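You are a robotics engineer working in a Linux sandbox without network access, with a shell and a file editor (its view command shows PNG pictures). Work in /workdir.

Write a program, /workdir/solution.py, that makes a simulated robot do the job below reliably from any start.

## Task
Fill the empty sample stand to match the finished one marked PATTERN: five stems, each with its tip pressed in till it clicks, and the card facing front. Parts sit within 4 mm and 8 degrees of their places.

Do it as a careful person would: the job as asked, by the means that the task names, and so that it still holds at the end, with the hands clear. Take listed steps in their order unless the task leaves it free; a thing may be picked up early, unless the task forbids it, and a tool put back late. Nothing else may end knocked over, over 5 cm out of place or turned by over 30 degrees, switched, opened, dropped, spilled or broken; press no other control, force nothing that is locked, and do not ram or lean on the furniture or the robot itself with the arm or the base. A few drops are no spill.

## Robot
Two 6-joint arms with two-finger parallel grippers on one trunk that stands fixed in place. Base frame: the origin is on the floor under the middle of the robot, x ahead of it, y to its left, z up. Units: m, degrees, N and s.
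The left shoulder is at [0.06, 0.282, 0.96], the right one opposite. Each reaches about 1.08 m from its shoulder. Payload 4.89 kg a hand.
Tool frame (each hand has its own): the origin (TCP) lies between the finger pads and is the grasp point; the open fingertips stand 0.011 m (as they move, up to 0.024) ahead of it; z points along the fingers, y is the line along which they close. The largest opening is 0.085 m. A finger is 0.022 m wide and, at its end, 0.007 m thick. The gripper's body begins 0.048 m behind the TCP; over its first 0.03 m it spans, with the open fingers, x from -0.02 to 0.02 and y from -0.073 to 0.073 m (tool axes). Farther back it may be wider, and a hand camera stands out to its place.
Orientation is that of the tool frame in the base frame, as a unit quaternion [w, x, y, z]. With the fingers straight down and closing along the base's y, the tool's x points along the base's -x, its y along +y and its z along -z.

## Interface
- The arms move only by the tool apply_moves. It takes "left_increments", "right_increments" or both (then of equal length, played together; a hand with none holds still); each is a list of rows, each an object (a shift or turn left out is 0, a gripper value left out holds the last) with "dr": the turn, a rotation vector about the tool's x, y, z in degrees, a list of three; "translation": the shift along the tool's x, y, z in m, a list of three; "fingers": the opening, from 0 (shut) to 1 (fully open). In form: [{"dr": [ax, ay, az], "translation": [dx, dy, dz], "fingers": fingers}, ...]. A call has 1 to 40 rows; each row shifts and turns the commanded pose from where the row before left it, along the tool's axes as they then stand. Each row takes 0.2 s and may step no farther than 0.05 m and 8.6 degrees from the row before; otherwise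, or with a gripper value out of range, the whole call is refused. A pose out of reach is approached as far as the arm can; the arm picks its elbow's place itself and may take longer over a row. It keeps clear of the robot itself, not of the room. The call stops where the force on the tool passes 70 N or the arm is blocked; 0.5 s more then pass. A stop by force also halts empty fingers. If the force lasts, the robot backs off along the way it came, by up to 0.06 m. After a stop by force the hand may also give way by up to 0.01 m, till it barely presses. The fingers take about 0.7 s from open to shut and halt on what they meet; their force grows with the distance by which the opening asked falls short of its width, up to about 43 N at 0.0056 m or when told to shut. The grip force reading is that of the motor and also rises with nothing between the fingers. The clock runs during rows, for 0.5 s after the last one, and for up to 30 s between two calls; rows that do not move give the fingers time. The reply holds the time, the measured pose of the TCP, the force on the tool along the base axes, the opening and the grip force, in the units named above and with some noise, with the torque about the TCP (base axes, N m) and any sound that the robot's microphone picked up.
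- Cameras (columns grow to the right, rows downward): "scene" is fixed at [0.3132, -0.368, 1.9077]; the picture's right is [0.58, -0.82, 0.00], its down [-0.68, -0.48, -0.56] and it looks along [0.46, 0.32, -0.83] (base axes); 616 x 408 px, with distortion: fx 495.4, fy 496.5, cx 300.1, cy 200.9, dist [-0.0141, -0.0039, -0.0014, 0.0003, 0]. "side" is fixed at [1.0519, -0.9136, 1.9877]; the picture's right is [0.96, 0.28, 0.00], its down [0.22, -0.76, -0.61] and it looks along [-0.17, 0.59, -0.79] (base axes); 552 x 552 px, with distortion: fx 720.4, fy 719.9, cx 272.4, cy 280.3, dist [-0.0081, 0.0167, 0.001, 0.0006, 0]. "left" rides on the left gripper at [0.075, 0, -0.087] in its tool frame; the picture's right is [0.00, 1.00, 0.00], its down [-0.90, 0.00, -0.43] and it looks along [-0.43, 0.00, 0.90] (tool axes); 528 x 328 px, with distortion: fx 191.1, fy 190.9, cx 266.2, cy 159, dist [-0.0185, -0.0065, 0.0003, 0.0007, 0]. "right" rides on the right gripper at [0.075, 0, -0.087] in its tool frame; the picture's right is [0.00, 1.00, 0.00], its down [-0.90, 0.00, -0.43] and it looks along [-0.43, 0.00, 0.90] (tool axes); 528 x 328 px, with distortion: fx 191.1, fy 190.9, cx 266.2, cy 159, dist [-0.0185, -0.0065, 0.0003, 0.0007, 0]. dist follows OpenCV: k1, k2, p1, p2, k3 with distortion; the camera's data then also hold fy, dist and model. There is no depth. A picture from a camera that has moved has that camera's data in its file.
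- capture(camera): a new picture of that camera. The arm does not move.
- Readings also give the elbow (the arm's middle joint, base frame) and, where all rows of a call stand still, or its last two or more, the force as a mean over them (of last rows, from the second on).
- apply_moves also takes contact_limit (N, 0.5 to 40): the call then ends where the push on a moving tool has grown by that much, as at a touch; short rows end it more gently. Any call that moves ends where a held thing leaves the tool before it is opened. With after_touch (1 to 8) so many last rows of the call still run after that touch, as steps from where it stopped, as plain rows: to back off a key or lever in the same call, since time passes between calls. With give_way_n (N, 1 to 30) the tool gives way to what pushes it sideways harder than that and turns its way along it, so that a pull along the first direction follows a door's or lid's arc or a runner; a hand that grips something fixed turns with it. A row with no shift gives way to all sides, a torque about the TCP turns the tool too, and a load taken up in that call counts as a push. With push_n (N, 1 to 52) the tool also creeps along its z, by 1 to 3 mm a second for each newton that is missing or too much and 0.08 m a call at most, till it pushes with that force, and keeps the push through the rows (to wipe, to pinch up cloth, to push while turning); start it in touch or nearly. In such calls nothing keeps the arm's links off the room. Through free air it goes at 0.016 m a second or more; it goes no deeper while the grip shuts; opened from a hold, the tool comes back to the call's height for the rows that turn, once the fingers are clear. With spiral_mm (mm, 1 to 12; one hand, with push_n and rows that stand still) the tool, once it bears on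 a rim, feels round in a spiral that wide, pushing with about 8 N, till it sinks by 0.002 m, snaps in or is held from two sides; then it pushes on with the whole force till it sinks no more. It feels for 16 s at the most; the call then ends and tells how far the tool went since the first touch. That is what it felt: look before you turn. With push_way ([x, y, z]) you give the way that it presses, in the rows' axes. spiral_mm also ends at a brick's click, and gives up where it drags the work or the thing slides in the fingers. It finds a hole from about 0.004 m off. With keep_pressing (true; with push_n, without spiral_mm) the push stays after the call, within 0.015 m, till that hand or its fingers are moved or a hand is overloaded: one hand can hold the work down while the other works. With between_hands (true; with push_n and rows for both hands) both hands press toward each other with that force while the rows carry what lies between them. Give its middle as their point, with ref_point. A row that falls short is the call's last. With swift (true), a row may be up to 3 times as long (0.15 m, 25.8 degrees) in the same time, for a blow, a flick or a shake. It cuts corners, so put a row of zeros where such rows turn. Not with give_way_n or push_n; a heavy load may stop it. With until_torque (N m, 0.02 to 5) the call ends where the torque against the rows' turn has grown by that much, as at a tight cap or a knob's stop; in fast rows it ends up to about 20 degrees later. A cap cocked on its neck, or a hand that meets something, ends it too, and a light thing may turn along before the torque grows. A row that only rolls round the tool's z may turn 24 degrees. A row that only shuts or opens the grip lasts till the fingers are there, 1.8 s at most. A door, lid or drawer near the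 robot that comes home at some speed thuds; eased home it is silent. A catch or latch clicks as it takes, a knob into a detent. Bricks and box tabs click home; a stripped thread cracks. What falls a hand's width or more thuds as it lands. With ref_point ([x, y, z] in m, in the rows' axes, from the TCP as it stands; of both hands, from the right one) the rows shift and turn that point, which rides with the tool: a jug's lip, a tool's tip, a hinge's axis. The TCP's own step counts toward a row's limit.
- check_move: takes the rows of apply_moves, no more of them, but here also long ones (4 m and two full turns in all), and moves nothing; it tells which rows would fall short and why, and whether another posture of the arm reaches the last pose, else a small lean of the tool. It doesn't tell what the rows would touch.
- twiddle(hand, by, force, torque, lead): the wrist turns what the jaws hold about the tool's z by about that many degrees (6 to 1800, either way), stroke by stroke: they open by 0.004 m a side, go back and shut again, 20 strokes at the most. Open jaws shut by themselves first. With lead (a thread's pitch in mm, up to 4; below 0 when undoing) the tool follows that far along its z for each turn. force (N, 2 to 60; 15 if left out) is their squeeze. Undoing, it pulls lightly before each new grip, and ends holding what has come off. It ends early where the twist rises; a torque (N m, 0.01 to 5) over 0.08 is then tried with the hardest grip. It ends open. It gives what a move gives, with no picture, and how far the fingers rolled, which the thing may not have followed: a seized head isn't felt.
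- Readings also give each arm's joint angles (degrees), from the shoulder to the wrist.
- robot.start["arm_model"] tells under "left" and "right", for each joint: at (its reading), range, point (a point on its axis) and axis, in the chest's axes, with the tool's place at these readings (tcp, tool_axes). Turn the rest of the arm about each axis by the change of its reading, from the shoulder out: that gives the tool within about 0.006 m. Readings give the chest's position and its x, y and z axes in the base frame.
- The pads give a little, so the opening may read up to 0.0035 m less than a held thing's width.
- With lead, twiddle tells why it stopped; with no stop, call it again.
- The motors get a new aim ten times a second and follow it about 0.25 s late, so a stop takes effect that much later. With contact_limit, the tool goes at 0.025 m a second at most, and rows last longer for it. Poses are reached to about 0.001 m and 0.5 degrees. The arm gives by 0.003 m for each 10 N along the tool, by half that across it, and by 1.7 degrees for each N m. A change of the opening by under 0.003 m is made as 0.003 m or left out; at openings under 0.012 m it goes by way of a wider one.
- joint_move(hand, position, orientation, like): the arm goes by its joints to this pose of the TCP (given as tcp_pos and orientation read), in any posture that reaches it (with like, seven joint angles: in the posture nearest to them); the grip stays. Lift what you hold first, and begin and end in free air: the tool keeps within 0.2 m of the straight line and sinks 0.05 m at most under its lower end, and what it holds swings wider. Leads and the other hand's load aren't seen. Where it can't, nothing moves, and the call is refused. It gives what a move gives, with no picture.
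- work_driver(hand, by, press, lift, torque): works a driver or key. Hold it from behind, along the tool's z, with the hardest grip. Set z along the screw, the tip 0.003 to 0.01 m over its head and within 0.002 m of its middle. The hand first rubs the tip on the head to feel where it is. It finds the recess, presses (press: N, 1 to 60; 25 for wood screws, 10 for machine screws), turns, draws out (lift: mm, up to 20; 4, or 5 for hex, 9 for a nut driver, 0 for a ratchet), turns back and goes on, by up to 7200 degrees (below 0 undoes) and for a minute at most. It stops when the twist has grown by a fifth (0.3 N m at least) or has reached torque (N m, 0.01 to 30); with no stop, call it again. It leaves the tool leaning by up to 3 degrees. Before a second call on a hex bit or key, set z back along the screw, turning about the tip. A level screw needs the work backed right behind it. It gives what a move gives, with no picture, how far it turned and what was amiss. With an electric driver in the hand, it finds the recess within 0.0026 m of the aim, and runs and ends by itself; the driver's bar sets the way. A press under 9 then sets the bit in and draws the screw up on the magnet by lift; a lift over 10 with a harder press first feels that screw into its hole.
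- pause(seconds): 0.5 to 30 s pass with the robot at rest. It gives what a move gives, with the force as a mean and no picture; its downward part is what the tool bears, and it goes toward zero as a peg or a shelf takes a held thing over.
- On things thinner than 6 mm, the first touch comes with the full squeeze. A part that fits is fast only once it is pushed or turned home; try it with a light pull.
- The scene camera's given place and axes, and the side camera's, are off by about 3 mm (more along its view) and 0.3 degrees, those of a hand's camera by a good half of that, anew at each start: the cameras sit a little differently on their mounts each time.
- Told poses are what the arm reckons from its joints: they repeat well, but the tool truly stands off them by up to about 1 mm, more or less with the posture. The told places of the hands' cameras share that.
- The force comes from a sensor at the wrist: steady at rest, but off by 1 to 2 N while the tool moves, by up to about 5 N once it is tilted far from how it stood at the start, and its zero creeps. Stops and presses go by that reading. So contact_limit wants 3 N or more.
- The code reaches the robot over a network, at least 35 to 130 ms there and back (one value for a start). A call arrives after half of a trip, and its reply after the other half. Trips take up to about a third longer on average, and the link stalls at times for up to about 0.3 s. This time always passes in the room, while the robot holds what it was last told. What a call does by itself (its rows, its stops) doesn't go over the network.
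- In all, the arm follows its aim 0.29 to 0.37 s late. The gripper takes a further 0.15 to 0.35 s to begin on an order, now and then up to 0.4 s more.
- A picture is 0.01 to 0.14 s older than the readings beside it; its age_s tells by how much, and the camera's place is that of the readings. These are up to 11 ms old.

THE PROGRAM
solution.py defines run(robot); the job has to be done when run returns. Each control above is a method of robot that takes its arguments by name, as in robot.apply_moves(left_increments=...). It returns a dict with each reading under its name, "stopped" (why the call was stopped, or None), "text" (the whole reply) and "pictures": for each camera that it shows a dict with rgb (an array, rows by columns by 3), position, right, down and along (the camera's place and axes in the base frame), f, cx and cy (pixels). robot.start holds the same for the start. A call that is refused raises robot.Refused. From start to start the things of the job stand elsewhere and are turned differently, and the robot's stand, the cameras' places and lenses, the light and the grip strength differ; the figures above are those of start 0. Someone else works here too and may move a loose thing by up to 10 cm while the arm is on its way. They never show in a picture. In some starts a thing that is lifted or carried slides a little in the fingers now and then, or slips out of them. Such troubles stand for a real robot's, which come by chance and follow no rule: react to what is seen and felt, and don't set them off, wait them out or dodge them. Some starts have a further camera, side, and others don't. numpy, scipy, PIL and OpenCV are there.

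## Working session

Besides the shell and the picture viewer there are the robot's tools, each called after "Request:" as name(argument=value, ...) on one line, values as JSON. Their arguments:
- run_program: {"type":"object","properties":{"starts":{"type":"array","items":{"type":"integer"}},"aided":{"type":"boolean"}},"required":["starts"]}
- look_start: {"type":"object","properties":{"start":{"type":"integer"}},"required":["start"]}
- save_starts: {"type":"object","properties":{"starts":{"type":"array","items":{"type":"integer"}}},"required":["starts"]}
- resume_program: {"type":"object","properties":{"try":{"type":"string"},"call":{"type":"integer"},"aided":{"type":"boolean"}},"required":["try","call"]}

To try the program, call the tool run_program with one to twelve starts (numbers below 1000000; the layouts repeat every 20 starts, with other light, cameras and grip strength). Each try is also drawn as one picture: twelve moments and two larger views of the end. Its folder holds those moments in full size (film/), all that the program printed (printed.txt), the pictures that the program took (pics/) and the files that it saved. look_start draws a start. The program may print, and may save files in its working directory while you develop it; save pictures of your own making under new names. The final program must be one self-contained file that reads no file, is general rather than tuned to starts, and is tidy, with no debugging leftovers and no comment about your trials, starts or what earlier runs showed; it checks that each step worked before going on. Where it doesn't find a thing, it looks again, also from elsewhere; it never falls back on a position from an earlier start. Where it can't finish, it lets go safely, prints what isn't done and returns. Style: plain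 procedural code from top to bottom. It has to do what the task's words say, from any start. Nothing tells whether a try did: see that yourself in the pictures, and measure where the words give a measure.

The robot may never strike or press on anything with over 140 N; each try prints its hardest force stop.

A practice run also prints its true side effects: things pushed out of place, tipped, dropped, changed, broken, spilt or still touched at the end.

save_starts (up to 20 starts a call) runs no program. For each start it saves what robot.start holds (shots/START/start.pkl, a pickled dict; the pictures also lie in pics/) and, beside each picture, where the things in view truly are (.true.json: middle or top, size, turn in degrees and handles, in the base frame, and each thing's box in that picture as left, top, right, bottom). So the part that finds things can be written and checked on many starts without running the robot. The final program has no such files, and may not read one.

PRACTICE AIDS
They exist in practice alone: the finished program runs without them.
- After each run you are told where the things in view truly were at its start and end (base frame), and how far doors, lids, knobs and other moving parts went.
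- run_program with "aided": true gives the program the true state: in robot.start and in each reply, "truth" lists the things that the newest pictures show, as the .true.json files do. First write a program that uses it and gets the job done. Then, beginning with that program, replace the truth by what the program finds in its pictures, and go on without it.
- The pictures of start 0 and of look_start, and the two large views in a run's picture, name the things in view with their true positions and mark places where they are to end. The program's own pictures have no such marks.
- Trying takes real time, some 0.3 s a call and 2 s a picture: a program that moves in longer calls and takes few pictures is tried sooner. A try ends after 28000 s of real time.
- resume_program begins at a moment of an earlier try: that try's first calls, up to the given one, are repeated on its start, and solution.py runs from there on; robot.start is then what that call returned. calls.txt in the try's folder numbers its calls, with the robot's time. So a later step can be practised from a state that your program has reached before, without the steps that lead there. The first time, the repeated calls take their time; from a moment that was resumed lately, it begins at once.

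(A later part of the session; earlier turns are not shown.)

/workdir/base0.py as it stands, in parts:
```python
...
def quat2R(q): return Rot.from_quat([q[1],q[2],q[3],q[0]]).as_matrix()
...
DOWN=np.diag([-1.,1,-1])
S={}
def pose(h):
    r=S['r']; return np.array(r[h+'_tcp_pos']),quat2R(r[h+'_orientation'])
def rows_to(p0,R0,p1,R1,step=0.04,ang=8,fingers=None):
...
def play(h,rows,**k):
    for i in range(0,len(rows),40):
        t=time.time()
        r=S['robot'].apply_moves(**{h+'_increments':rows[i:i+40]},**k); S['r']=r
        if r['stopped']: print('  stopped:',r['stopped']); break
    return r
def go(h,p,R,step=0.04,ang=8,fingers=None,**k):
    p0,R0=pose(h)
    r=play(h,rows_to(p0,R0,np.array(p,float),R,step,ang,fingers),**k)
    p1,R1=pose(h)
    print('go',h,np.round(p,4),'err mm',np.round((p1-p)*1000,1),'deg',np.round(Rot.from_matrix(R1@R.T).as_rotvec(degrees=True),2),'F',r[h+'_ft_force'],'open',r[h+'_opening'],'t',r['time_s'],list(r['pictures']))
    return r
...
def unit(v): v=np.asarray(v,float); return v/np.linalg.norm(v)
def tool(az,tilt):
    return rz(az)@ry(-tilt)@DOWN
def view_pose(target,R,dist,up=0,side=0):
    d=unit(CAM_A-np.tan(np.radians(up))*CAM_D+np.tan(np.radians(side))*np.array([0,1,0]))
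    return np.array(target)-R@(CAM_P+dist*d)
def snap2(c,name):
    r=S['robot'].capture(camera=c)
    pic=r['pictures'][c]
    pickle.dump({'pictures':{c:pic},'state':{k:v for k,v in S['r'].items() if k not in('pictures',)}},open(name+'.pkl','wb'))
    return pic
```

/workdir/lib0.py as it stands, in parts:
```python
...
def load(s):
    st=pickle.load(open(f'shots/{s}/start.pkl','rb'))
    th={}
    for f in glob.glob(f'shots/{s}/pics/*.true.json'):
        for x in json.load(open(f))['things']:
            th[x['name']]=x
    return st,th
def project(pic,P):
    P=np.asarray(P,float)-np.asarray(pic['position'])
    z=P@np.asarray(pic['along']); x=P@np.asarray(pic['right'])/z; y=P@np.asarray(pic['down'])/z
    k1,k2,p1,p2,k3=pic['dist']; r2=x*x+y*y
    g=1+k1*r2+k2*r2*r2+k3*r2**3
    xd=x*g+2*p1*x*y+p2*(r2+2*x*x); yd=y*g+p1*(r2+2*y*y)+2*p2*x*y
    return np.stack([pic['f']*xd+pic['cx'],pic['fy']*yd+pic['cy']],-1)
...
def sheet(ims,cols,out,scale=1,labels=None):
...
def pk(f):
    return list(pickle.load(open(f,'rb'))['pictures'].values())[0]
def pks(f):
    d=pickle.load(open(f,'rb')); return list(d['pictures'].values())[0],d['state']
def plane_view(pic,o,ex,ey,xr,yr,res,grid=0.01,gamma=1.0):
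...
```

```bash
cd /workdir; cat >> base0.py <<'E'
SIDE={'left':1,'right':-1}
UP=np.array([0.,0,1])
def turn(axis,deg): return Rot.from_rotvec(np.asarray(axis)*deg,degrees=True).as_matrix()
def fk(h,q):
    s=SIDE[h]; a=np.radians(q); psi=-s*a[0]
    e=np.array([np.cos(psi),np.sin(psi),0]); n=np.array([-e[1],e[0],0])
    w=np.array([0.06,s*0.42,0.96])+0.425*(np.sin(a[1])*e+np.cos(a[1])*UP)+0.392*(np.sin(a[1]+a[2])*e+np.cos(a[1]+a[2])*UP)
    phi=a[1]+a[2]-a[3]; u=np.cos(phi)*e-np.sin(phi)*UP
    z=turn(s*u,q[4]-90)@np.cross(n,u); x=turn(-s*z,q[5])@-u
    return w-s*0.134*n+0.1*u+0.242*z,np.stack([x,np.cross(z,x),z],1)
def ik(h,p,R):
    s=SIDE[h]; z=R[:,2]; d=p-0.242*z-[0.06,s*0.42,0.96]
    psi=np.arctan2(d[1],d[0])+s*np.arcsin(0.134/np.hypot(d[0],d[1]))
    e=np.array([np.cos(psi),np.sin(psi),0]); n=np.array([-e[1],e[0],0])
    u=unit(np.cross(z,n)); w=d-0.1*u; r,hh=w@e,w[2]; L=np.hypot(r,hh)
    if L>0.8169: return None
    q2=np.arccos((L*L-0.425**2-0.392**2)/(2*0.425*0.392))
    q1=np.arctan2(r,hh)-np.arctan2(0.392*np.sin(q2),0.425+0.392*np.cos(q2))
    phi=np.arctan2(-u[2],u@e); z0=np.cross(n,u)
    q4=np.pi/2+np.arctan2(np.cross(z0,z)@(s*u),z0@z)
    q5=np.arctan2(np.cross(-u,R[:,0])@(-s*z),-u@R[:,0])
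    return np.degrees([-s*psi,q1,q2,q1+q2-phi,q4,q5])
def joints(h):
    q=S['r'][h+'_joint angles']; return np.array(q[:2]+q[3:])
E
python3 -c "
from lib0 import *
from base0 import *
for x in 'g_y_open g_x_15 g_mx_15 g_x_15_near'.split():
    p,S['r']=pks(f'runs/003_start0/{x}.pkl')
    for h in SIDE:
        p,R=pose(h); p2,R2=fk(h,joints(h)); print(h,np.round((p2-p)*1000,1),np.round(Rot.from_matrix(R2@R.T).as_rotvec(degrees=True),2),np.round(ik(h,p,R)-joints(h),2))
"
cat base0.py > solution.py; cat >> solution.py <<'E'
def run(robot):
    S['robot']=robot;S['r']=robot.start
    h='right'
    C=list(pose(h))
    def mv(path,still=1):
        rows=[]
        for p,R in path:
            rows+=rows_to(C[0],C[1],p,R); C[0],C[1]=p,R
        play(h,rows+[{}]*still)
        p,R=pose(h)
        return np.r_[(p-C[0])*1000,Rot.from_matrix(R@C[1].T).as_rotvec(degrees=True)]
    P=np.array([0.78,-0.15,0.9]); R=tool(30,45)
    print(mv([(P,R)]))
    rng=np.random.default_rng(0)
    for mode in [0,0.3,0.6,1.2,-0.6,'alt']:
        E=[]
        for i in range(10):
            T=P+rng.uniform(-0.002,0.002,3)
            q=ik(h,T,R)
            if mode=='alt': path=[fk(h,q+0.6*rng.choice([-1,1],6)),(T,R)]
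            else: path=[fk(h,q+mode*np.array([1,-1,1,1,1,1])),(T,R)] if mode else [(T,R)]
            E.append(mv(path))
        E=np.array(E); print(mode,'mean',np.round(E.mean(0),2),'sd',np.round(E.std(0),2))
E
```

```text
left [0.5 0.9 0.5] [ 0.08 -0.08 -0.01] [ 0.07 -0.    0.13  0.15 -0.08  0.13]
right [-0.2  0.5 -0.5] [ 0.07 -0.02 -0.  ] [-0.03  0.   -0.09 -0.14  0.06 -0.03]
left [-0.2 -0.3 -0.5] [ 0.07 -0.01  0.01] [-0.05  0.01 -0.08 -0.18 -0.07 -0.11]
right [ 0.4 -0.2  0.9] [ 0.04 -0.15  0.  ] [ 0.02  0.07 -0.02 -0.1  -0.03  0.02]
left [-0.2 -0.2 -0.5] [ 0.07 -0.01  0.01] [-0.04  0.01 -0.08 -0.16 -0.07 -0.09]
right [-0.2  0.4  0.7] [0.09 0.   0.02] [-0.    0.04  0.03  0.03  0.09  0.01]
left [0.7 0.5 0.5] [-0.07 -0.07  0.1 ] [ 0.06 -0.   -0.   -0.14  0.05 -0.08]
right [-0.3 -0.1  0.1] [ 0.    0.   -0.06] [-0.01  0.04 -0.05 -0.01  0.   -0.07]
```

Request:
run_program(starts=[0])

```text
start 0: the program ran to its end; ended at 78 s after 61 calls; force stops 0; side effects: none; picture: runs/005_start0/film.png
truly, at the start (base frame, m): empty sample stand middle [0.857, -0.108, 0.765], turned -82.0 degrees; header card middle [0.906, -0.38, 0.808], turned -90.0 degrees; pink sample stem middle [0.748, 0.11, 0.784], turned -94.0 degrees; white sample stem middle [0.758, 0.248, 0.784], turned -94.0 degrees; blue sample stem middle [0.744, 0.064, 0.784], turned -94.0 degrees; gold sample stem middle [0.755, 0.202, 0.784], turned -94.0 degrees; green sample stem middle [0.751, 0.156, 0.784], turned -94.0 degrees; mascara brush middle [0.938, -0.151, 0.754], turned 152.0 degrees; silicone tip middle [0.759, -0.403, 0.756], turned -20.0 degrees; large flocked tip middle [0.828, -0.464, 0.775], turned 117.0 degrees; steel ball tip middle [0.831, -0.38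, 0.771], turned -90.0 degrees; lip brush middle [0.769, -0.099, 0.754], turned -172.0 degrees; stem board middle [0.751, 0.156, 0.756], turned -94.0 degrees; flocked tip middle [0.787, 0.503, 0.757], turned -111.0 degrees; flocked tip middle [0.764, 0.529, 0.757], turned -67.0 degrees; flocked tip middle [0.781, 0.523, 0.757], turned -70.0 degrees
truly, at the end (base frame, m): empty sample stand middle [0.857, -0.108, 0.765], turned -82.0 degrees; header card middle [0.906, -0.38, 0.808], turned -90.0 degrees; pink sample stem middle [0.748, 0.11, 0.784], turned -94.0 degrees; white sample stem middle [0.758, 0.248, 0.784], turned -94.0 degrees; blue sample stem middle [0.744, 0.064, 0.784], turned -94.0 degrees; gold sample stem middle [0.755, 0.202, 0.784], turned -94.0 degrees; green sample stem middle [0.751, 0.156, 0.784], turned -94.0 degrees; mascara brush middle [0.938, -0.151, 0.754], turned 152.0 degrees; silicone tip middle [0.759, -0.403, 0.756], turned -20.0 degrees; large flocked tip middle [0.828, -0.464, 0.775], turned 117.0 degrees; steel ball tip middle [0.831, -0.38, 0.771], turned -90.0 degrees; lip brush middle [0.769, -0.099, 0.754], turned -172.0 degrees; right press trigger middle [0.998, -0.027, 0.785], slid to -0.0 (shut 0.0, open 0.003); tip board middle [0.866, -0.38, 0.765], turned -90.0 degrees; stem board middle [0.751, 0.156, 0.756], turned -94.0 degrees; staking pin middle [1.035, 0.039, 0.796], slid to -0.0 (shut 0.0, open 0.006)
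truly, parts that move: right press trigger slides from 0 (shut) to 3 (open) mm: -0 at the start, -0 to -0 on the way, -0 at the end; staking pin slides from 0 (shut) to 6 (open) mm: -0 at the start, -0 to -0 on the way, -0 at the end
[ 0.5        -0.2         0.3        -0.1026004  -0.19421127  0.04146988]
0 mean [ 0.41 -0.42  0.02 -0.12 -0.24  0.01] sd [0.28 0.26 0.29 0.06 0.04 0.03]
0.3 mean [ 0.2  -0.68  0.28 -0.1  -0.21  0.04] sd [0.24 0.24 0.25 0.01 0.04 0.  ]
0.6 mean [ 0.33 -0.79  0.27 -0.06 -0.28 -0.01] sd [0.29 0.25 0.28 0.02 0.03 0.05]
1.2 mean [ 0.49 -0.5   0.6   0.03 -0.2  -0.08] sd [0.23 0.28 0.19 0.09 0.07 0.06]
-0.6 mean [ 0.6  -0.73  0.69 -0.02 -0.06  0.1 ] sd [0.21 0.3  0.23 0.03 0.01 0.01]
alt mean [ 0.46 -0.85  0.86 -0.01  0.01 -0.03] sd [0.29 0.26 0.25 0.11 0.13 0.1 ]
```

```bash
cd /workdir; cat base0.py > solution.py; cat >> solution.py <<'E'
def run(robot):
    S['robot']=robot;S['r']=robot.start
    def look(h,t,az,tilt,dist,up,name):
        R=tool(az,tilt); p=view_pose(t,R,dist,up); p0,R0=pose(h)
        go(h,[p0[0]-0.03,p0[1],max(p0[2],0.9)],R0); go(h,[p[0]-0.03,p[1],max(p[2],0.9)],R); go(h,p,R); play(h,[{}]); snap2(h,name)
    go('left',[0.62,0.30,1.0],DOWN)
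    st=np.array([0.699,-0.033,0.77])
    go('right',[0.6,-0.1,0.9],DOWN); snap2('right','cal_r')
    look('right',st,5,0,0.15,25,'st_top')
    look('right',st,5,30,0.13,25,'st_front')
    look('right',st,95,0,0.16,25,'st_top2')
    look('right',st+[0,-0.07,0],95,15,0.12,25,'st_end')
    look('right',st+[0,0.03,0],-60,0,0.17,25,'st_top3')
    tb=np.array([0.666,-0.28,0.765])
    look('right',tb,0,0,0.22,25,'tb_top')
    look('right',tb+[-0.035,-0.04,0.01],0,40,0.07,25,'tb_near')
    look('right',tb+[0.02,-0.05,0.02],90,30,0.17,20,'tb_end')
    look('right',[0.686,-0.463,0.754],100,20,0.085,30,'lip')
    look('right',[0.517,-0.076,0.754],30,20,0.085,30,'masc')
    go('right',[0.55,-0.35,1.0],DOWN)
    go('left',[0.55,0.1,0.9],DOWN); snap2('left','cal_l')
    sb=np.array([0.551,0.218,0.77])
    look('left',sb,0,0,0.16,25,'sb_top')
    look('left',sb+[0,0,0.02],0,45,0.06,30,'sb_near')
    look('left',sb+[0,0,0.04],0,0,0.07,30,'sb_bore')
    look('left',[0.678,0.247,0.81],0,35,0.09,25,'pat_near')
    look('left',[0.678,0.247,0.81],0,30,0.15,20,'pat_far')
E
```

```text
(no output)
```

Request:
run_program(starts=[2])

```text
start 2: the program ran to its end; ended at 90 s after 81 calls; force stops 0; side effects: none; picture: runs/006_start2/film.png
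truly, at the start (base frame, m): empty sample stand middle [0.699, -0.033, 0.765], turned -85.0 degrees; header card middle [0.706, -0.28, 0.808], turned -90.0 degrees; pink sample stem middle [0.553, 0.172, 0.784], turned -88.0 degrees; white sample stem middle [0.548, 0.311, 0.784], turned -88.0 degrees; blue sample stem middle [0.554, 0.126, 0.784], turned -88.0 degrees; gold sample stem middle [0.549, 0.264, 0.784], turned -88.0 degrees; green sample stem middle [0.551, 0.218, 0.784], turned -88.0 degrees; mascara brush middle [0.517, -0.076, 0.754], turned -149.0 degrees; silicone tip middle [0.631, -0.364, 0.773], turned -90.0 degrees; large flocked tip middle [0.631, -0.322, 0.774], turned -90.0 degrees; steel ball tip middle [0.631, -0.28, 0.771], turned -90.0 degrees; lip brush middle [0.686, -0.463, 0.754], turned -78.0 degrees; stem board middle [0.551, 0.218, 0.756], turned -88.0 degrees; tip board middle [0.666, -0.28, 0.765], turned -90.0 degrees; pattern stand middle [0.69, 0.247, 0.803], turned -90.0 degrees; right press trigger middle [0.798, 0.073, 0.785], slid to -0.0 (shut 0.0, open 0.003)
truly, at the end (base frame, m): empty sample stand middle [0.699, -0.033, 0.765], turned -85.0 degrees; header card middle [0.721, -0.277, 0.808], turned -86.0 degrees; pink sample stem middle [0.553, 0.172, 0.784], turned -88.0 degrees; white sample stem middle [0.548, 0.311, 0.784], turned -88.0 degrees; blue sample stem middle [0.554, 0.126, 0.784], turned -88.0 degrees; gold sample stem middle [0.549, 0.264, 0.784], turned -88.0 degrees; green sample stem middle [0.551, 0.218, 0.784], turned -88.0 degrees; mascara brush middle [0.517, -0.076, 0.754], turned -149.0 degrees; silicone tip middle [0.652, -0.366, 0.773], turned -86.0 degrees; large flocked tip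 middle [0.649, -0.324, 0.774], turned -87.0 degrees; steel ball tip middle [0.646, -0.282, 0.771], turned -86.0 degrees; lip brush middle [0.686, -0.463, 0.754], turned -78.0 degrees; pattern stand middle [0.714, 0.247, 0.803], turned -90.0 degrees; staking pin middle [0.835, 0.139, 0.796], slid to -0.0 (shut 0.0, open 0.006); stem board middle [0.551, 0.218, 0.756], turned -88.0 degrees; right press trigger middle [0.798, 0.073, 0.785], slid to -0.0 (shut 0.0, open 0.003)
truly, parts that move: right press trigger slides from 0 (shut) to 3 (open) mm: -0 at the start, -0 to -0 on the way, -0 at the end; staking pin slides from 0 (shut) to 6 (open) mm: -0 at the start, -0 to -0 on the way, -0 at the end
ght [ 0.6725 -0.3865  0.7793] err mm [ 1.9 -0.1  4.9] deg [ 0.01 -0.67  0.35] F [0.0, 1.6, 10.2] open 0.0865 t 52.8 []
go right [ 0.6441 -0.3867  0.9   ] err mm [ 0.4  0.6 -3.9] deg [-0.35  1.08 -0.22] F [0.2, 0.6, -0.6] open 0.0851 t 55.1 []
go right [ 0.5543 -0.0372  0.9   ] err mm [-0.1  0.4  1.1] deg [ 0.11  0.13 -0.09] F [0.3, 0.0, -0.7] open 0.0851 t 57.8 []
go right [ 0.5843 -0.0372  0.7793] err mm [ 0.8 -0.1 -0.1] deg [ 0.08  0.24 -0.09] F [-0.3, 0.4, -0.7] open 0.0851 t 59.3 []
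go right [ 0.55 -0.35  1.  ] err mm [0.1 0.7 1. ] deg [-0.23 -0.34  0.46] F [-0.2, 0.0, -0.3] open 0.0851 t 63.0 []
go left [0.55 0.1  0.9 ] err mm [ 0.   0.  -0.5] deg [0.11 0.   0.  ] F [0.0, 0.8, -0.1] open 0.0851 t 65.1 []
go left [0.52 0.1  0.9 ] err mm [0.6 0.1 0.5] deg [-0.11 -0.11 -0.  ] F [0.3, 0.1, 0.2] open 0.0851 t 66.1 []
go left [0.5946 0.218  0.9   ] err mm [-0.4  0.3 -0.3] deg [-0.11  0.11  0.  ] F [0.0, 0.3, -0.1] open 0.0851 t 67.6 []
go left [0.6246 0.218  0.8425] err mm [-0.3 -0.1  0.2] deg [0.   0.11 0.  ] F [-0.3, 0.4, 0.1] open 0.0851 t 68.7 []
go left [0.5942 0.218  0.9   ] err mm [ 0.2 -0.3 -0.3] deg [ 0.   -0.11  0.  ] F [-0.2, 0.0, -0.1] open 0.0851 t 70.8 []
go left [0.5969 0.218  0.9   ] err mm [0.2 0.3 0.5] deg [ 0.06 -0.03  0.15] F [2.1, -2.0, 1.3] open 0.0851 t 72.8 []
go left [0.6269 0.218  0.8268] err mm [-0.4 -0.6 -0.6] deg [ 0.11 -0.03  0.04] F [1.2, -2.1, 1.7] open 0.0851 t 74.0 []
go left [0.5964 0.2175 0.9   ] err mm [-0.2  0.2 -0.3] deg [-0.04 -0.    0.11] F [2.0, -2.2, 1.1] open 0.0851 t 76.2 []
go left [0.6015 0.218  0.9   ] err mm [ 1.2 -0.3  0.6] deg [ 0.    0.23 -0.34] F [-0.2, 0.3, -0.4] open 0.0851 t 78.1 []
go left [0.6315 0.218  0.7923] err mm [-0.5  0.4 -0.6] deg [ 0.11 -0.11  0.23] F [-0.5, 0.2, 0.5] open 0.0851 t 79.7 []
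go left [0.6011 0.2185 0.9   ] err mm [-0.6 -0.3 -0.1] deg [-0.11 -0.11 -0.  ] F [-0.1, 0.0, -0.4] open 0.0851 t 82.0 []
go left [0.7074 0.247  0.9   ] err mm [0.  0.  0.1] deg [-0.11  0.2  -0.03] F [0.9, -1.7, 0.9] open 0.0851 t 83.7 []
go left [0.7374 0.247  0.8546] err mm [ 1.   0.2 -0.4] deg [ 0.22 -0.38  0.07] F [0.2, -1.6, 2.4] open 0.0851 t 85.0 []
go left [0.7078 0.2472 0.9   ] err mm [-0.1  0.  -0.2] deg [ 0.   -0.14 -0.  ] F [1.5, -1.9, 1.3] open 0.0851 t 87.1 []
go left [0.6696 0.247  0.9   ] err mm [0.3 0.  0.4] deg [-0.14  0.09  0.08] F [1.3, -1.4, 0.5] open 0.0851 t 88.1 []
go left [0.6996 0.247  0.8938] err mm [ 0.3  0.3 -0.4] deg [-0.03  0.45  0.11] F [1.0, -1.3, 0.5] open 0.0851 t 89.1 []
```

```bash
cd /workdir; python3 -c "
from lib0 import *
n='st_top st_front st_top2 st_end tb_top tb_near tb_end lip masc sb_near sb_bore pat_near'.split()
sheet([pk(f'runs/006_start2/{x}.pkl')['rgb'][::-1,::-1] for x in n],3,'v/a.png',1,n)
"
```

```text
(no output)
```

View /workdir/v/a.png

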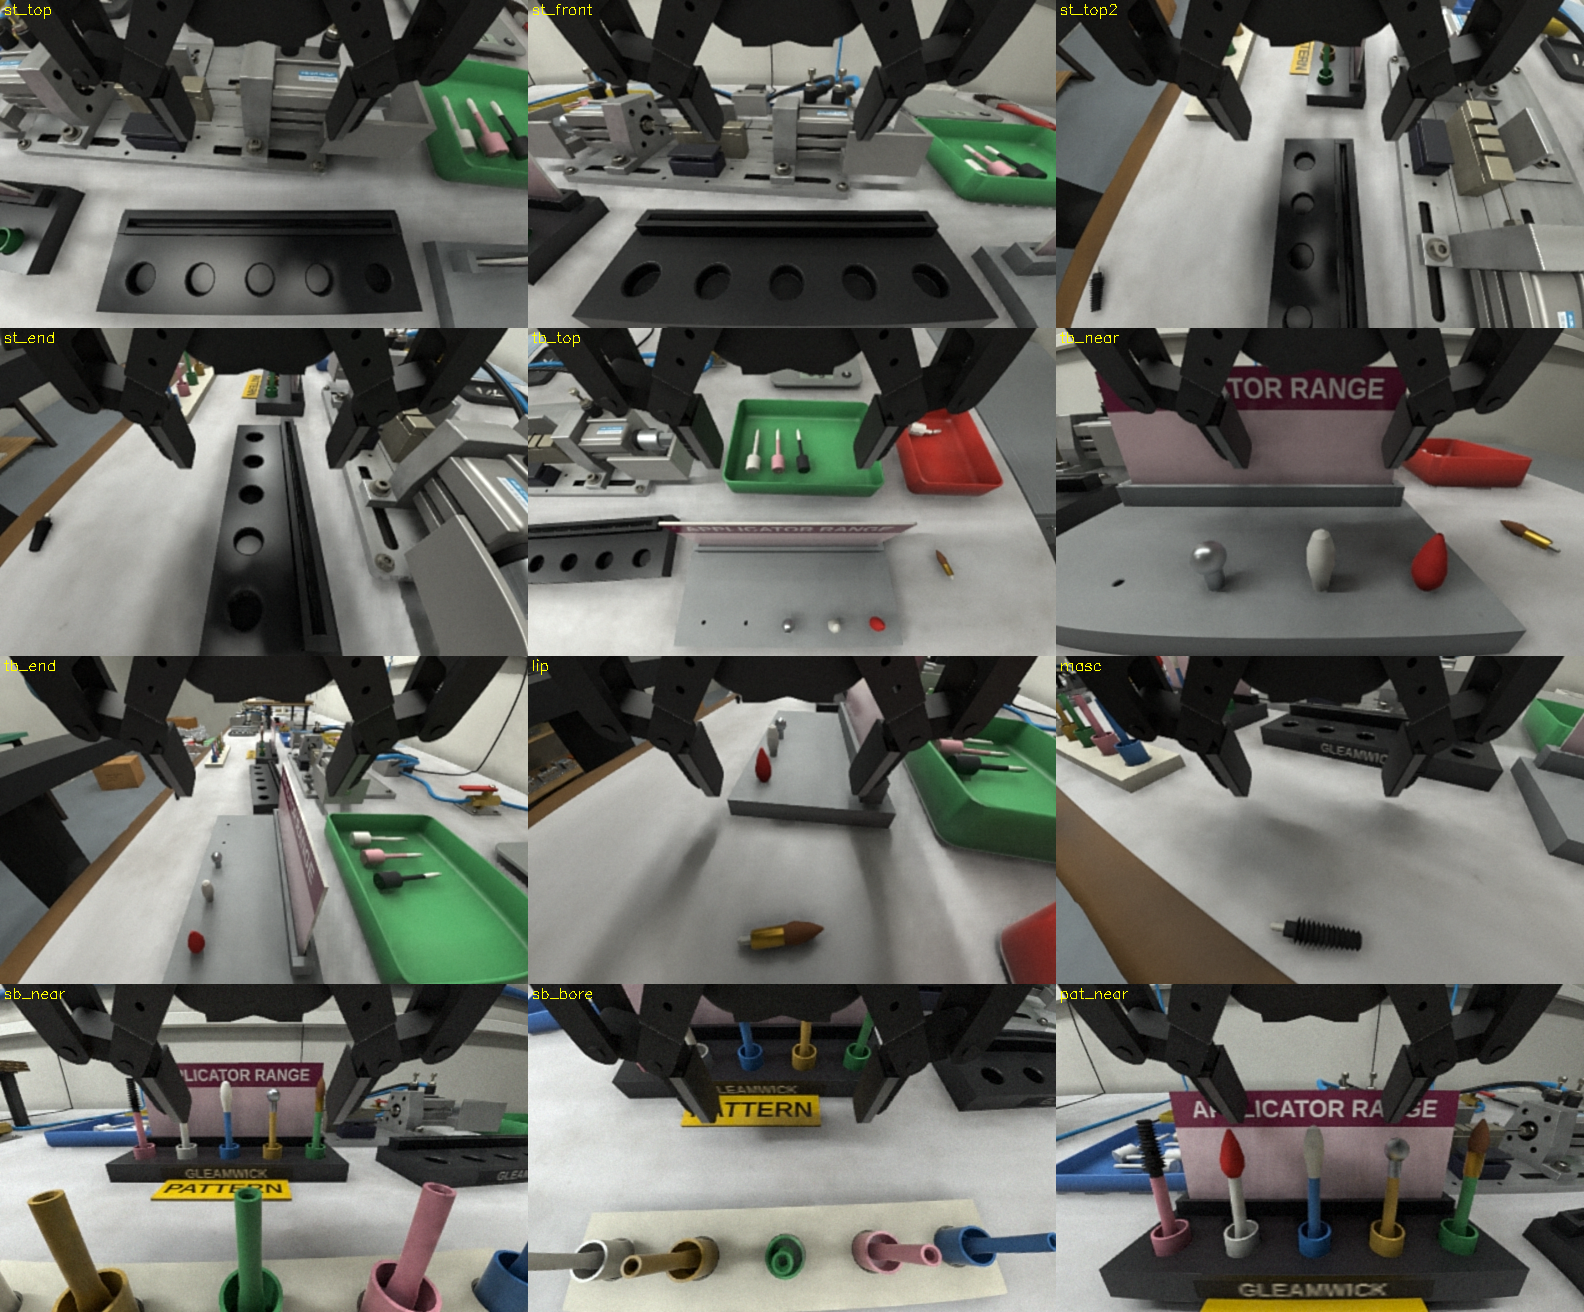

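```bash
cd /workdir; cat > fit0.py <<'E'
from lib0 import *
from base0 import *
import itertools
def mkpic(raw,shift=(0,0,0),R=None):
    p=dict(raw); p['axes']=np.array([raw['right'],raw['down'],raw['along']],float)
    p['position']=np.array(raw['position'],float)+(R@np.array(shift) if R is not None else 0)
    p['img']=raw['rgb'].astype(np.float32)
    return p
def flat(pic,P):
    c=(P-pic['position'])@pic['axes'].T
    return c[...,:2]/np.maximum(c[...,2:],1e-3)
def sample(img,uv):
    uv=np.asarray(uv,np.float32); sh=uv.shape[:-1]; f=uv.reshape(-1,2); n=len(f)
    f=np.pad(f,((0,-n%256),(0,0))).reshape(-1,256,2)
    o=cv2.remap(img,f[...,0],f[...,1],cv2.INTER_LINEAR,borderMode=cv2.BORDER_REPLICATE)
    return o.reshape(-1,*img.shape[2:])[:n].reshape(*sh,*img.shape[2:])
def box(x,y,z): return np.array(list(itertools.product(x,y,z)),float)
def lathe(prof,at=(0,0),n=32):
    a=np.arange(n)*2*np.pi/n
    return np.array([[at[0]+r*np.cos(t),at[1]+r*np.sin(t),h] for h,r in prof for t in a])
def outline(pic,parts,hide=(),step=1.5,merge=True):
    hulls=[]
    for c in list(parts)+list(hide):
        xy=flat(pic,c); i=cv2.convexHull(xy.astype(np.float32),returnPoints=False)[:,0]
        hulls.append((c[i],xy[i]))
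    PP=[];NN=[];KK=[]
    for k,(c,xy) in enumerate(hulls[:len(parts)]):
        L=np.r_[0,np.cumsum(np.linalg.norm(np.roll(xy,-1,0)-xy,axis=1))]*pic['f']
        n=int(np.clip(L[-1]/step,8,300)); s=(np.arange(n)+0.5)*L[-1]/n
        i=np.searchsorted(L,s)-1; d=np.roll(c,-1,0)[i]-c[i]
        P=c[i]+d*((s-L[i])/(L[i+1]-L[i]))[:,None]
        t=project(pic,P+d*1e-3)-project(pic,P); t/=np.linalg.norm(t,axis=1,keepdims=True)+1e-12
        keep=np.ones(n,bool); q=flat(pic,P)
        for j,(_,o) in enumerate(hulls):
            if j!=k and (merge or j>=len(parts)):
                e=np.roll(o,-1,0)-o; e/=np.linalg.norm(e,axis=1,keepdims=True)+1e-12
                out=((q[:,None]-o)*np.stack([e[:,1],-e[:,0]],1)).sum(-1).max(1)*pic['f']
                keep&=out>(0.7 if j<len(parts) else 2.5)
        uv=project(pic,P); H,W=pic['img'].shape[:2]
        keep&=(uv[:,0]>3)&(uv[:,0]<W-4)&(uv[:,1]>3)&(uv[:,1]<H-4)&(np.abs(q)<1.6).all(1)
        PP.append(P[keep]);NN.append(np.stack([t[:,1],-t[:,0]],1)[keep]);KK.append(np.full(keep.sum(),k))
    return np.vstack(PP),np.vstack(NN),np.concatenate(KK)
def edges(pic,uv,nrm,reach,img=None):
    img=pic['img'] if img is None else img
    t=np.arange(-reach-1,reach+1.01,0.5); tan=nrm[:,::-1]*[1,-1]
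    prof=sum(sample(img,uv[:,None]+t[:,None]*nrm[:,None]+k*tan[:,None]) for k in(-0.8,0,0.8))/3
    g=np.linalg.norm(prof[:,2:]-prof[:,:-2],axis=-1); t=t[1:-1]
    peak=(g[:,1:-1]>=g[:,2:])&(g[:,1:-1]>=g[:,:-2])
    i=np.argmax(peak*g[:,1:-1]*np.exp(-0.5*(t[1:-1]/reach*1.3)**2),1)+1; r=np.arange(len(g))
    a,b,c=g[r,i-1],g[r,i],g[r,i+1]
    return t[i]+0.25*np.clip((a-c)/np.minimum(a-2*b+c,-1e-6),-1,1),b*peak[r,i-1]
def gfit(pics,model,x0,sig,reaches=(4,3,2,1.5,1.5),hide=None,merge=True,full=20):
    """general parametric fit: model(x,k)->list of clouds for picture k"""
    x=np.array(x0,float); sig=np.array(sig,float)
    for reach in reaches:
        A=[];b=[];w=[]
        for k,pic in enumerate(pics):
            parts=model(x,k); P,N,K=outline(pic,parts,hide(k) if hide else (),merge=merge)
            if not len(P): continue
            uv=project(pic,P); off,g=edges(pic,uv,N,reach)
            J=[]
            for j in range(len(x)):
                d=np.zeros(len(x)); d[j]=sig[j]*0.01; p2=model(x+d,k); col=np.zeros(len(P))
                for m in range(len(parts)):
                    s=K==m
                    if not s.any() or np.array_equal(p2[m],parts[m]): continue
                    c=parts[m]; xy=flat(pic,c); i=cv2.convexHull(xy.astype(np.float32),returnPoints=False)[:,0]
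                    a0=c[i];a1=np.roll(a0,-1,0); e=a1-a0
                    tt=np.clip(((P[s][:,None]-a0)*e).sum(-1)/((e*e).sum(-1)+1e-18),0,1)
                    sg=np.linalg.norm(a0+tt[...,None]*e-P[s][:,None],axis=-1).argmin(1); tt=tt[np.arange(len(sg)),sg][:,None]
                    Q=p2[m][i][sg]*(1-tt)+np.roll(p2[m][i],-1,0)[sg]*tt
                    col[s]=((project(pic,Q)-uv[s])*N[s]).sum(1)*100
                J.append(col)
            A.append(np.array(J).T);b.append(off);w.append(np.minimum(g/full,1)**2)
        A=np.vstack(A);b=np.concatenate(b);w=np.concatenate(w); d=np.zeros(len(x))
        for sc in (reach,reach/2,reach/3,max(reach/4,0.4)):
            ww=w/(1+((b-A@d)/sc)**2)**2
            d=np.linalg.solve(A.T@(A*ww[:,None])+np.eye(len(x))*0.5,A.T@(ww*b)+0.5*(x0-x)/sig)
        x=x+d*sig
    res=b-A@d
    return x,float((w*(np.abs(res)<0.7)).mean()),float(np.sqrt((ww*res**2).sum()/ww.sum()))
def overlay(pic,parts,scale=4,pad=10,merge=True,gamma=1,hide=()):
    P,N,K=outline(pic,parts,hide,merge=merge); uv=project(pic,P)
    if not len(uv): return np.zeros((10,10,3),np.uint8)
    lo=np.maximum(uv.min(0).astype(int)-pad,0); hi=uv.max(0).astype(int)+pad
    im=cv2.resize(pic['rgb'][lo[1]:hi[1],lo[0]:hi[0]],None,fx=scale,fy=scale,interpolation=cv2.INTER_CUBIC)
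    im=(255*(im/255.)**gamma).astype(np.uint8)
    for u in uv: cv2.circle(im,tuple(np.round((u-lo+0.5)*scale-0.5).astype(int)),0 if scale<5 else 1,(0,255,0),-1)
    return im[::-1,::-1].copy()
def place(parts,t,R): return [c@R.T+t for c in parts]
def pads(w,zend=0.011,t=0.007,hx=0.011):
    return [box((-hx,hx),(s*w/2,s*(w/2+t)),(zend-0.0375,zend)) for s in(-1,1)]
def padhide(w,zend=0.011):
    return [box((-0.011,0.010),(s*(w/2+0.0075),s*(w/2+0.016)),(zend-0.06,zend-0.014)) for s in(-1,1)]+[box((-0.017,0.017),(s*(w/2+0.003),s*(w/2+0.022)),(zend-0.07,zend-0.037)) for s in(-1,1)]
def calib(raw,p,R,w,zend=0.011,t=0.007,hx=0.011):
    pic=mkpic(raw)
    x,q,rms=gfit([pic],lambda x,k:place(pads(w,zend,t,hx),p-R@x,R),np.zeros(3),[0.003]*3,(6,5,3,2,1.5,1.5),hide=lambda k:place(padhide(w,zend),p,R),full=40)
    return x,q,rms
E
python3 -c "
from fit0 import *
X={'left':[],'right':[]};ims=[]
for s in range(20):
    st,th=load(s); S['r']=st
    for h in X:
        p,R=pose(h); x,q,rms=calib(st['pictures'][h],p,R,st[h+'_opening'])
        X[h].append(x*1000)
        if s<5: print(s,h,np.round(x*1000,2),round(q,2),round(rms,2))
        if s<2: ims.append(overlay(mkpic(st['pictures'][h],x,R),place(pads(st[h+'_opening']),p,R),3,gamma=0.6,hide=place(padhide(0.0852),p,R)))
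for h in X: print(h,np.mean(X[h],0),np.std(X[h],0))
sheet(ims,2,'v/a.png')
"
```

```text
0 left [-2.78  0.08  9.23] 0.57 0.21
0 right [-0.49  1.12  1.56] 0.54 0.16
1 left [-3.91  0.45  4.25] 0.67 0.17
1 right [-2.17 -1.58  3.8 ] 0.59 0.17
2 left [-0.77 -1.51  1.88] 0.7 0.19
2 right [ 0.45 -0.29  0.3 ] 0.67 0.16
3 left [-2.35  1.   -1.73] 0.5 0.16
3 right [-3.47  1.92  0.95] 0.58 0.21
4 left [ 1.05 -0.84  0.65] 0.64 0.2
4 right [-0.77 -1.84  2.94] 0.66 0.2
left [-1.14409376  0.16190252  0.80572719] [1.46690692 1.08628002 2.60148882]
right [-1.24597727  0.30446013  1.64667146] [1.31979209 1.01834945 1.88356506]
```

View /workdir/v/a.png

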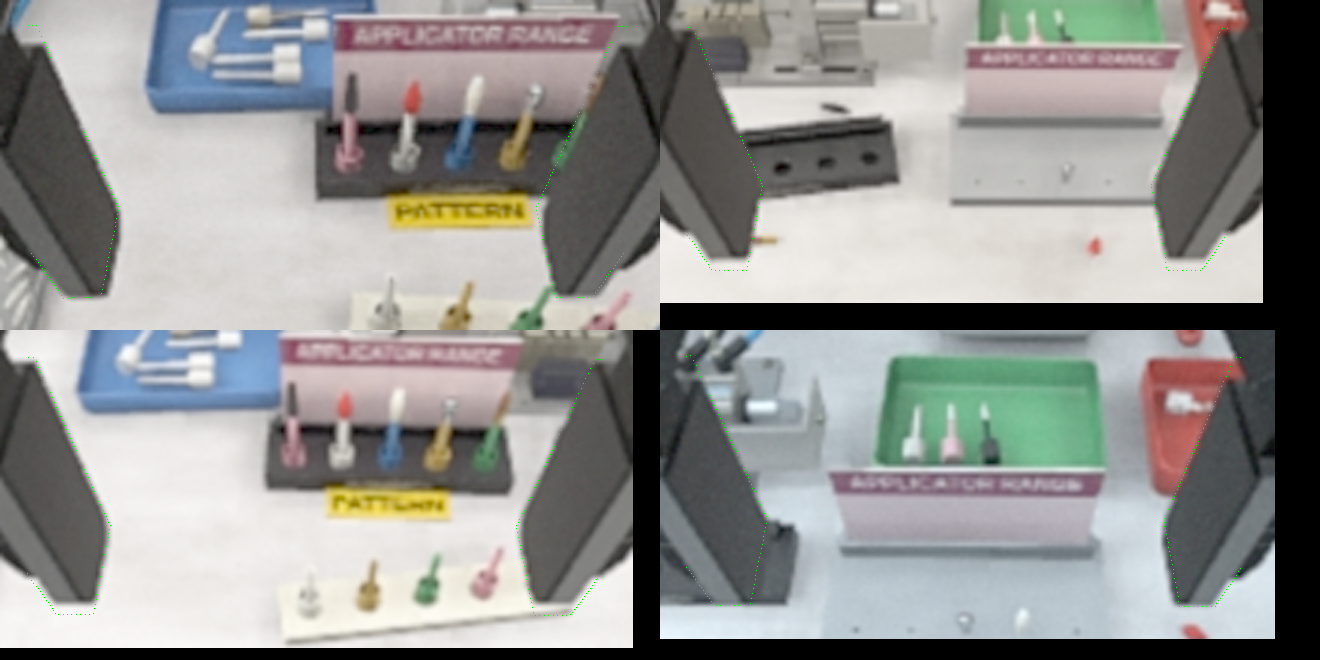

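```bash
cd /workdir; python3 -c "
from fit0 import *
ims=[]
for x,off in [('g_y_0_near',0.007),('g_x_30_near',-0.011),('g_x_0_near',-0.011)]:
    p,s=pks(f'runs/003_start0/{x}.pkl'); R=quat2R(s['right_orientation'])
    ex=R[:,0] if '_y_' in x else R[:,1]; o=np.array(s['right_tcp_pos'])+off*(R[:,1] if '_y_' in x else R[:,0])
    ims.append(plane_view(p,o,ex,R[:,2],(-0.035,0.035),(-0.03,0.04),0.00014,grid=0.005,gamma=0.6))
p,s=pks('runs/006_start2/cal_r.pkl')
ims.append(cv2.resize((255*(p['rgb'][180:260,140:220]/255.)**0.5).astype(np.uint8),None,fx=6,fy=6,interpolation=cv2.INTER_CUBIC))
p=pk('runs/002_start0/shut.pkl')
ims.append(cv2.resize((255*(p['rgb'][165:245,225:305]/255.)**0.5).astype(np.uint8),None,fx=6,fy=6,interpolation=cv2.INTER_CUBIC))
p,s=pks('runs/003_start0/own15.pkl')
ims.append(cv2.resize((255*(p['rgb'][165:245,225:305]/255.)**0.5).astype(np.uint8),None,fx=6,fy=6,interpolation=cv2.INTER_CUBIC))
sheet(ims,3,'v/a.png',1)
"
```

```text
(no output)
```

View /workdir/v/a.png

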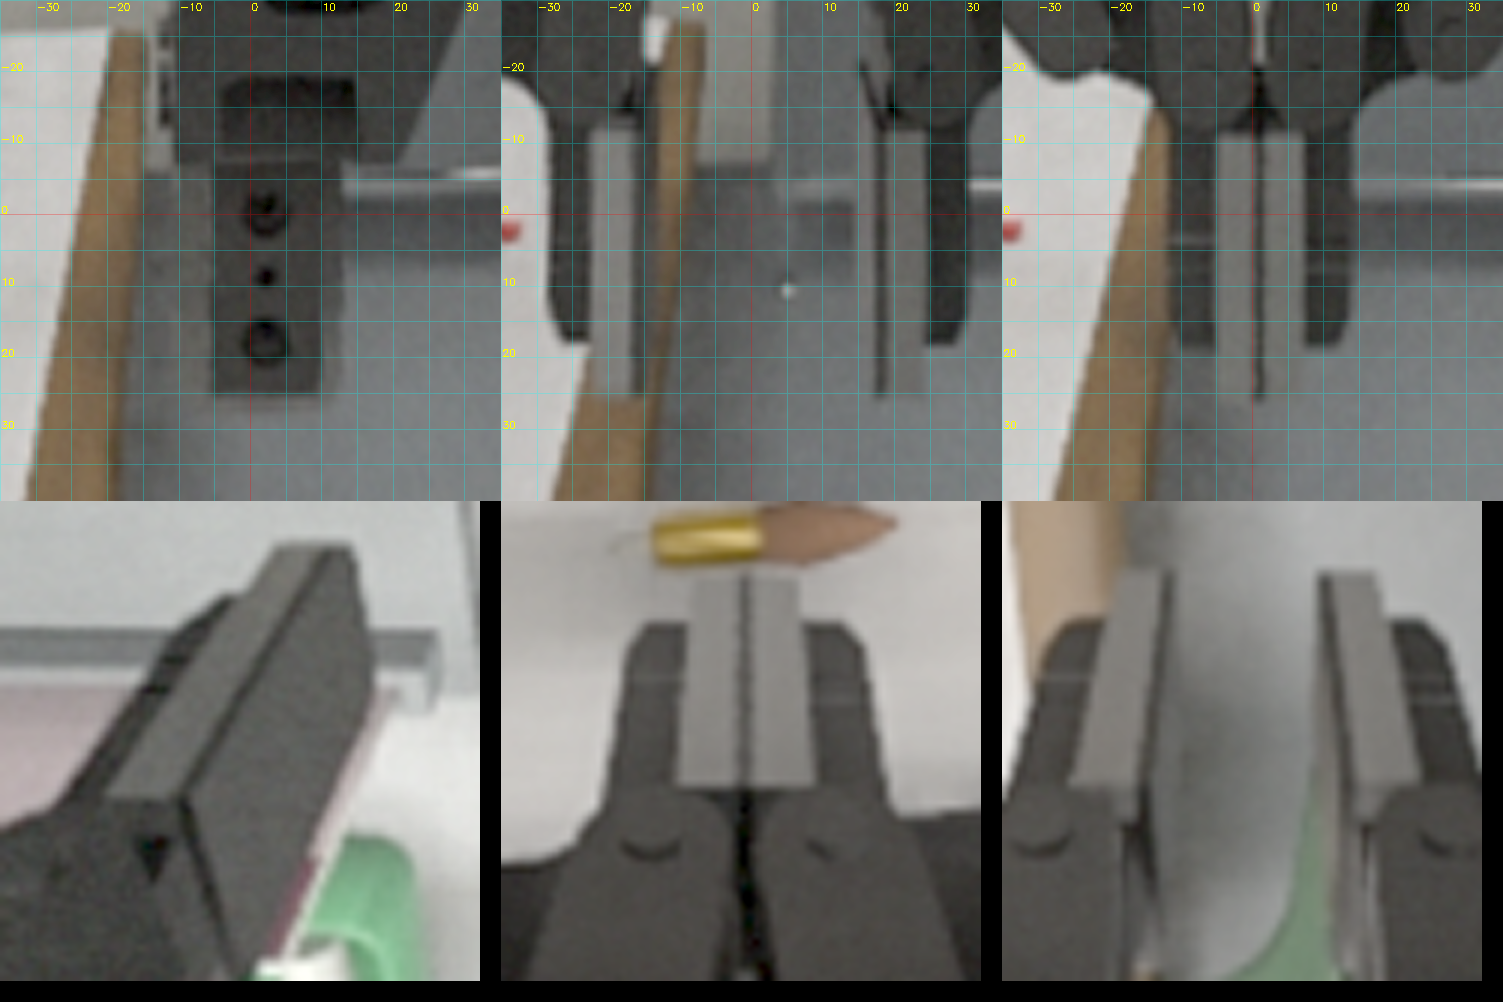

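```bash
cd /workdir; cat >> fit0.py <<'E'
def grad_img(pic,blur=0.8):
    g=cv2.GaussianBlur(pic['img'],(0,0),blur)
    return np.dstack([cv2.Sobel(g,cv2.CV_32F,1,0,ksize=1),cv2.Sobel(g,cv2.CV_32F,0,1,ksize=1)])
def search(pics,parts,shifts,hide=None,full=30,merge=True):
    sc=np.zeros(len(shifts))
    for k,pic in enumerate(pics):
        P,N,K=outline(pic,parts,hide(k) if hide else (),merge=merge)
        G=grad_img(pic); uv=project(pic,P+shifts[:,None])
        gx=sample(np.ascontiguousarray(G[...,:3]),uv); gy=sample(np.ascontiguousarray(G[...,3:]),uv)
        sc+=np.tanh(np.linalg.norm(gx*N[:,:1]+gy*N[:,1:],axis=-1)/full).sum(1)
    return shifts[sc.argmax()]
def grid(*ax): return np.array(list(itertools.product(*ax)),float)
E
python3 -c "
from fit0 import *
X={'left':[],'right':[]};ims=[]
for s in range(20):
    st,th=load(s); S['r']=st
    for h in X:
        p,R=pose(h); pic=mkpic(st['pictures'][h]); w=st[h+'_opening']
        hide=lambda k:place(padhide(w),p,R)
        a=np.arange(-6,6.1,1)*0.001
        d=search([pic],place(pads(w,t=0.0064),p,R),grid(a,a,a)@R.T,hide,full=100)
        x,q,rms=gfit([pic],lambda x,k:place(pads(w,0.011,x[3],x[4]),p-R@x[:3],R),np.r_[-R.T@d,0.0064,0.011],[0.003]*3+[0.001,0.002],(3,3,2,1.5,1.5),hide=hide,full=40)
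        X[h].append(x*1000)
        if s<5: print(s,h,np.round(x*1000,2),round(q,2),round(rms,2))
        if s<2: ims.append(overlay(mkpic(st['pictures'][h],x[:3],R),place(pads(w,0.011,x[3],x[4]),p,R),3,gamma=0.6,hide=place(padhide(0.0852),p,R)))
for h in X: print(h,np.median(X[h],0),np.mean(X[h],0),np.std(X[h],0))
sheet(ims,2,'v/a.png')
"
```

```text
0 left [-3.01  0.83  7.7   8.17  9.66] 0.79 0.16
0 right [0.85 1.12 1.61 8.22 9.63] 0.79 0.14
1 left [-3.51  0.45  4.31  6.65 10.58] 0.81 0.14
1 right [-1.24 -1.56  0.77  7.89  9.96] 0.76 0.15
2 left [-1.05 -1.52  1.83  5.84 11.24] 0.79 0.15
2 right [ 1.53 -0.29  0.38  7.7   9.9 ] 0.85 0.15
3 left [-1.12  1.01 -1.7   7.83  9.74] 0.74 0.15
3 right [-3.66  1.86  1.29  6.36 11.07] 0.65 0.17
4 left [ 1.23 -0.81  0.41  6.36 10.65] 0.81 0.17
4 right [-0.63 -1.77  2.35  6.86 10.65] 0.71 0.15
left [0.11878745 0.33088878 0.37281334 7.90136093 9.7514823 ] [-0.34360807  0.20889032  0.74252523  7.49629343 10.0729869 ] [1.51131241 1.09328692 2.3730543  0.79926946 0.53841057]
right [-0.73778165  0.56970115  1.45145367  7.85445993  9.93502086] [-0.60757543  0.2904406   1.51225578  7.4243242  10.24044484] [1.42298686 1.00385797 1.893474   0.80059441 0.58394906]
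```

```bash
cd /workdir; python3 -c "
from fit0 import *
ims=[]
for s,h,x in [(0,'right',[0.85,1.12,1.61,8.22,9.63]),(1,'left',[-3.51,0.45,4.31,6.65,10.58]),(2,'left',[-1.05,-1.52,1.83,5.84,11.24]),(2,'right',[1.53,-0.29,0.38,7.7,9.9])]:
    st,th=load(s); S['r']=st; x=np.array(x)/1000
    p,R=pose(h); w=st[h+'_opening']
    ims.append(overlay(mkpic(st['pictures'][h],x[:3],R),place(pads(w,0.011,x[3],x[4]),p,R)[:1],8,pad=5,gamma=0.6,hide=place(padhide(0.0852),p,R)))
sheet(ims,4,'v/a.png')
"
```

```text
(no output)
```

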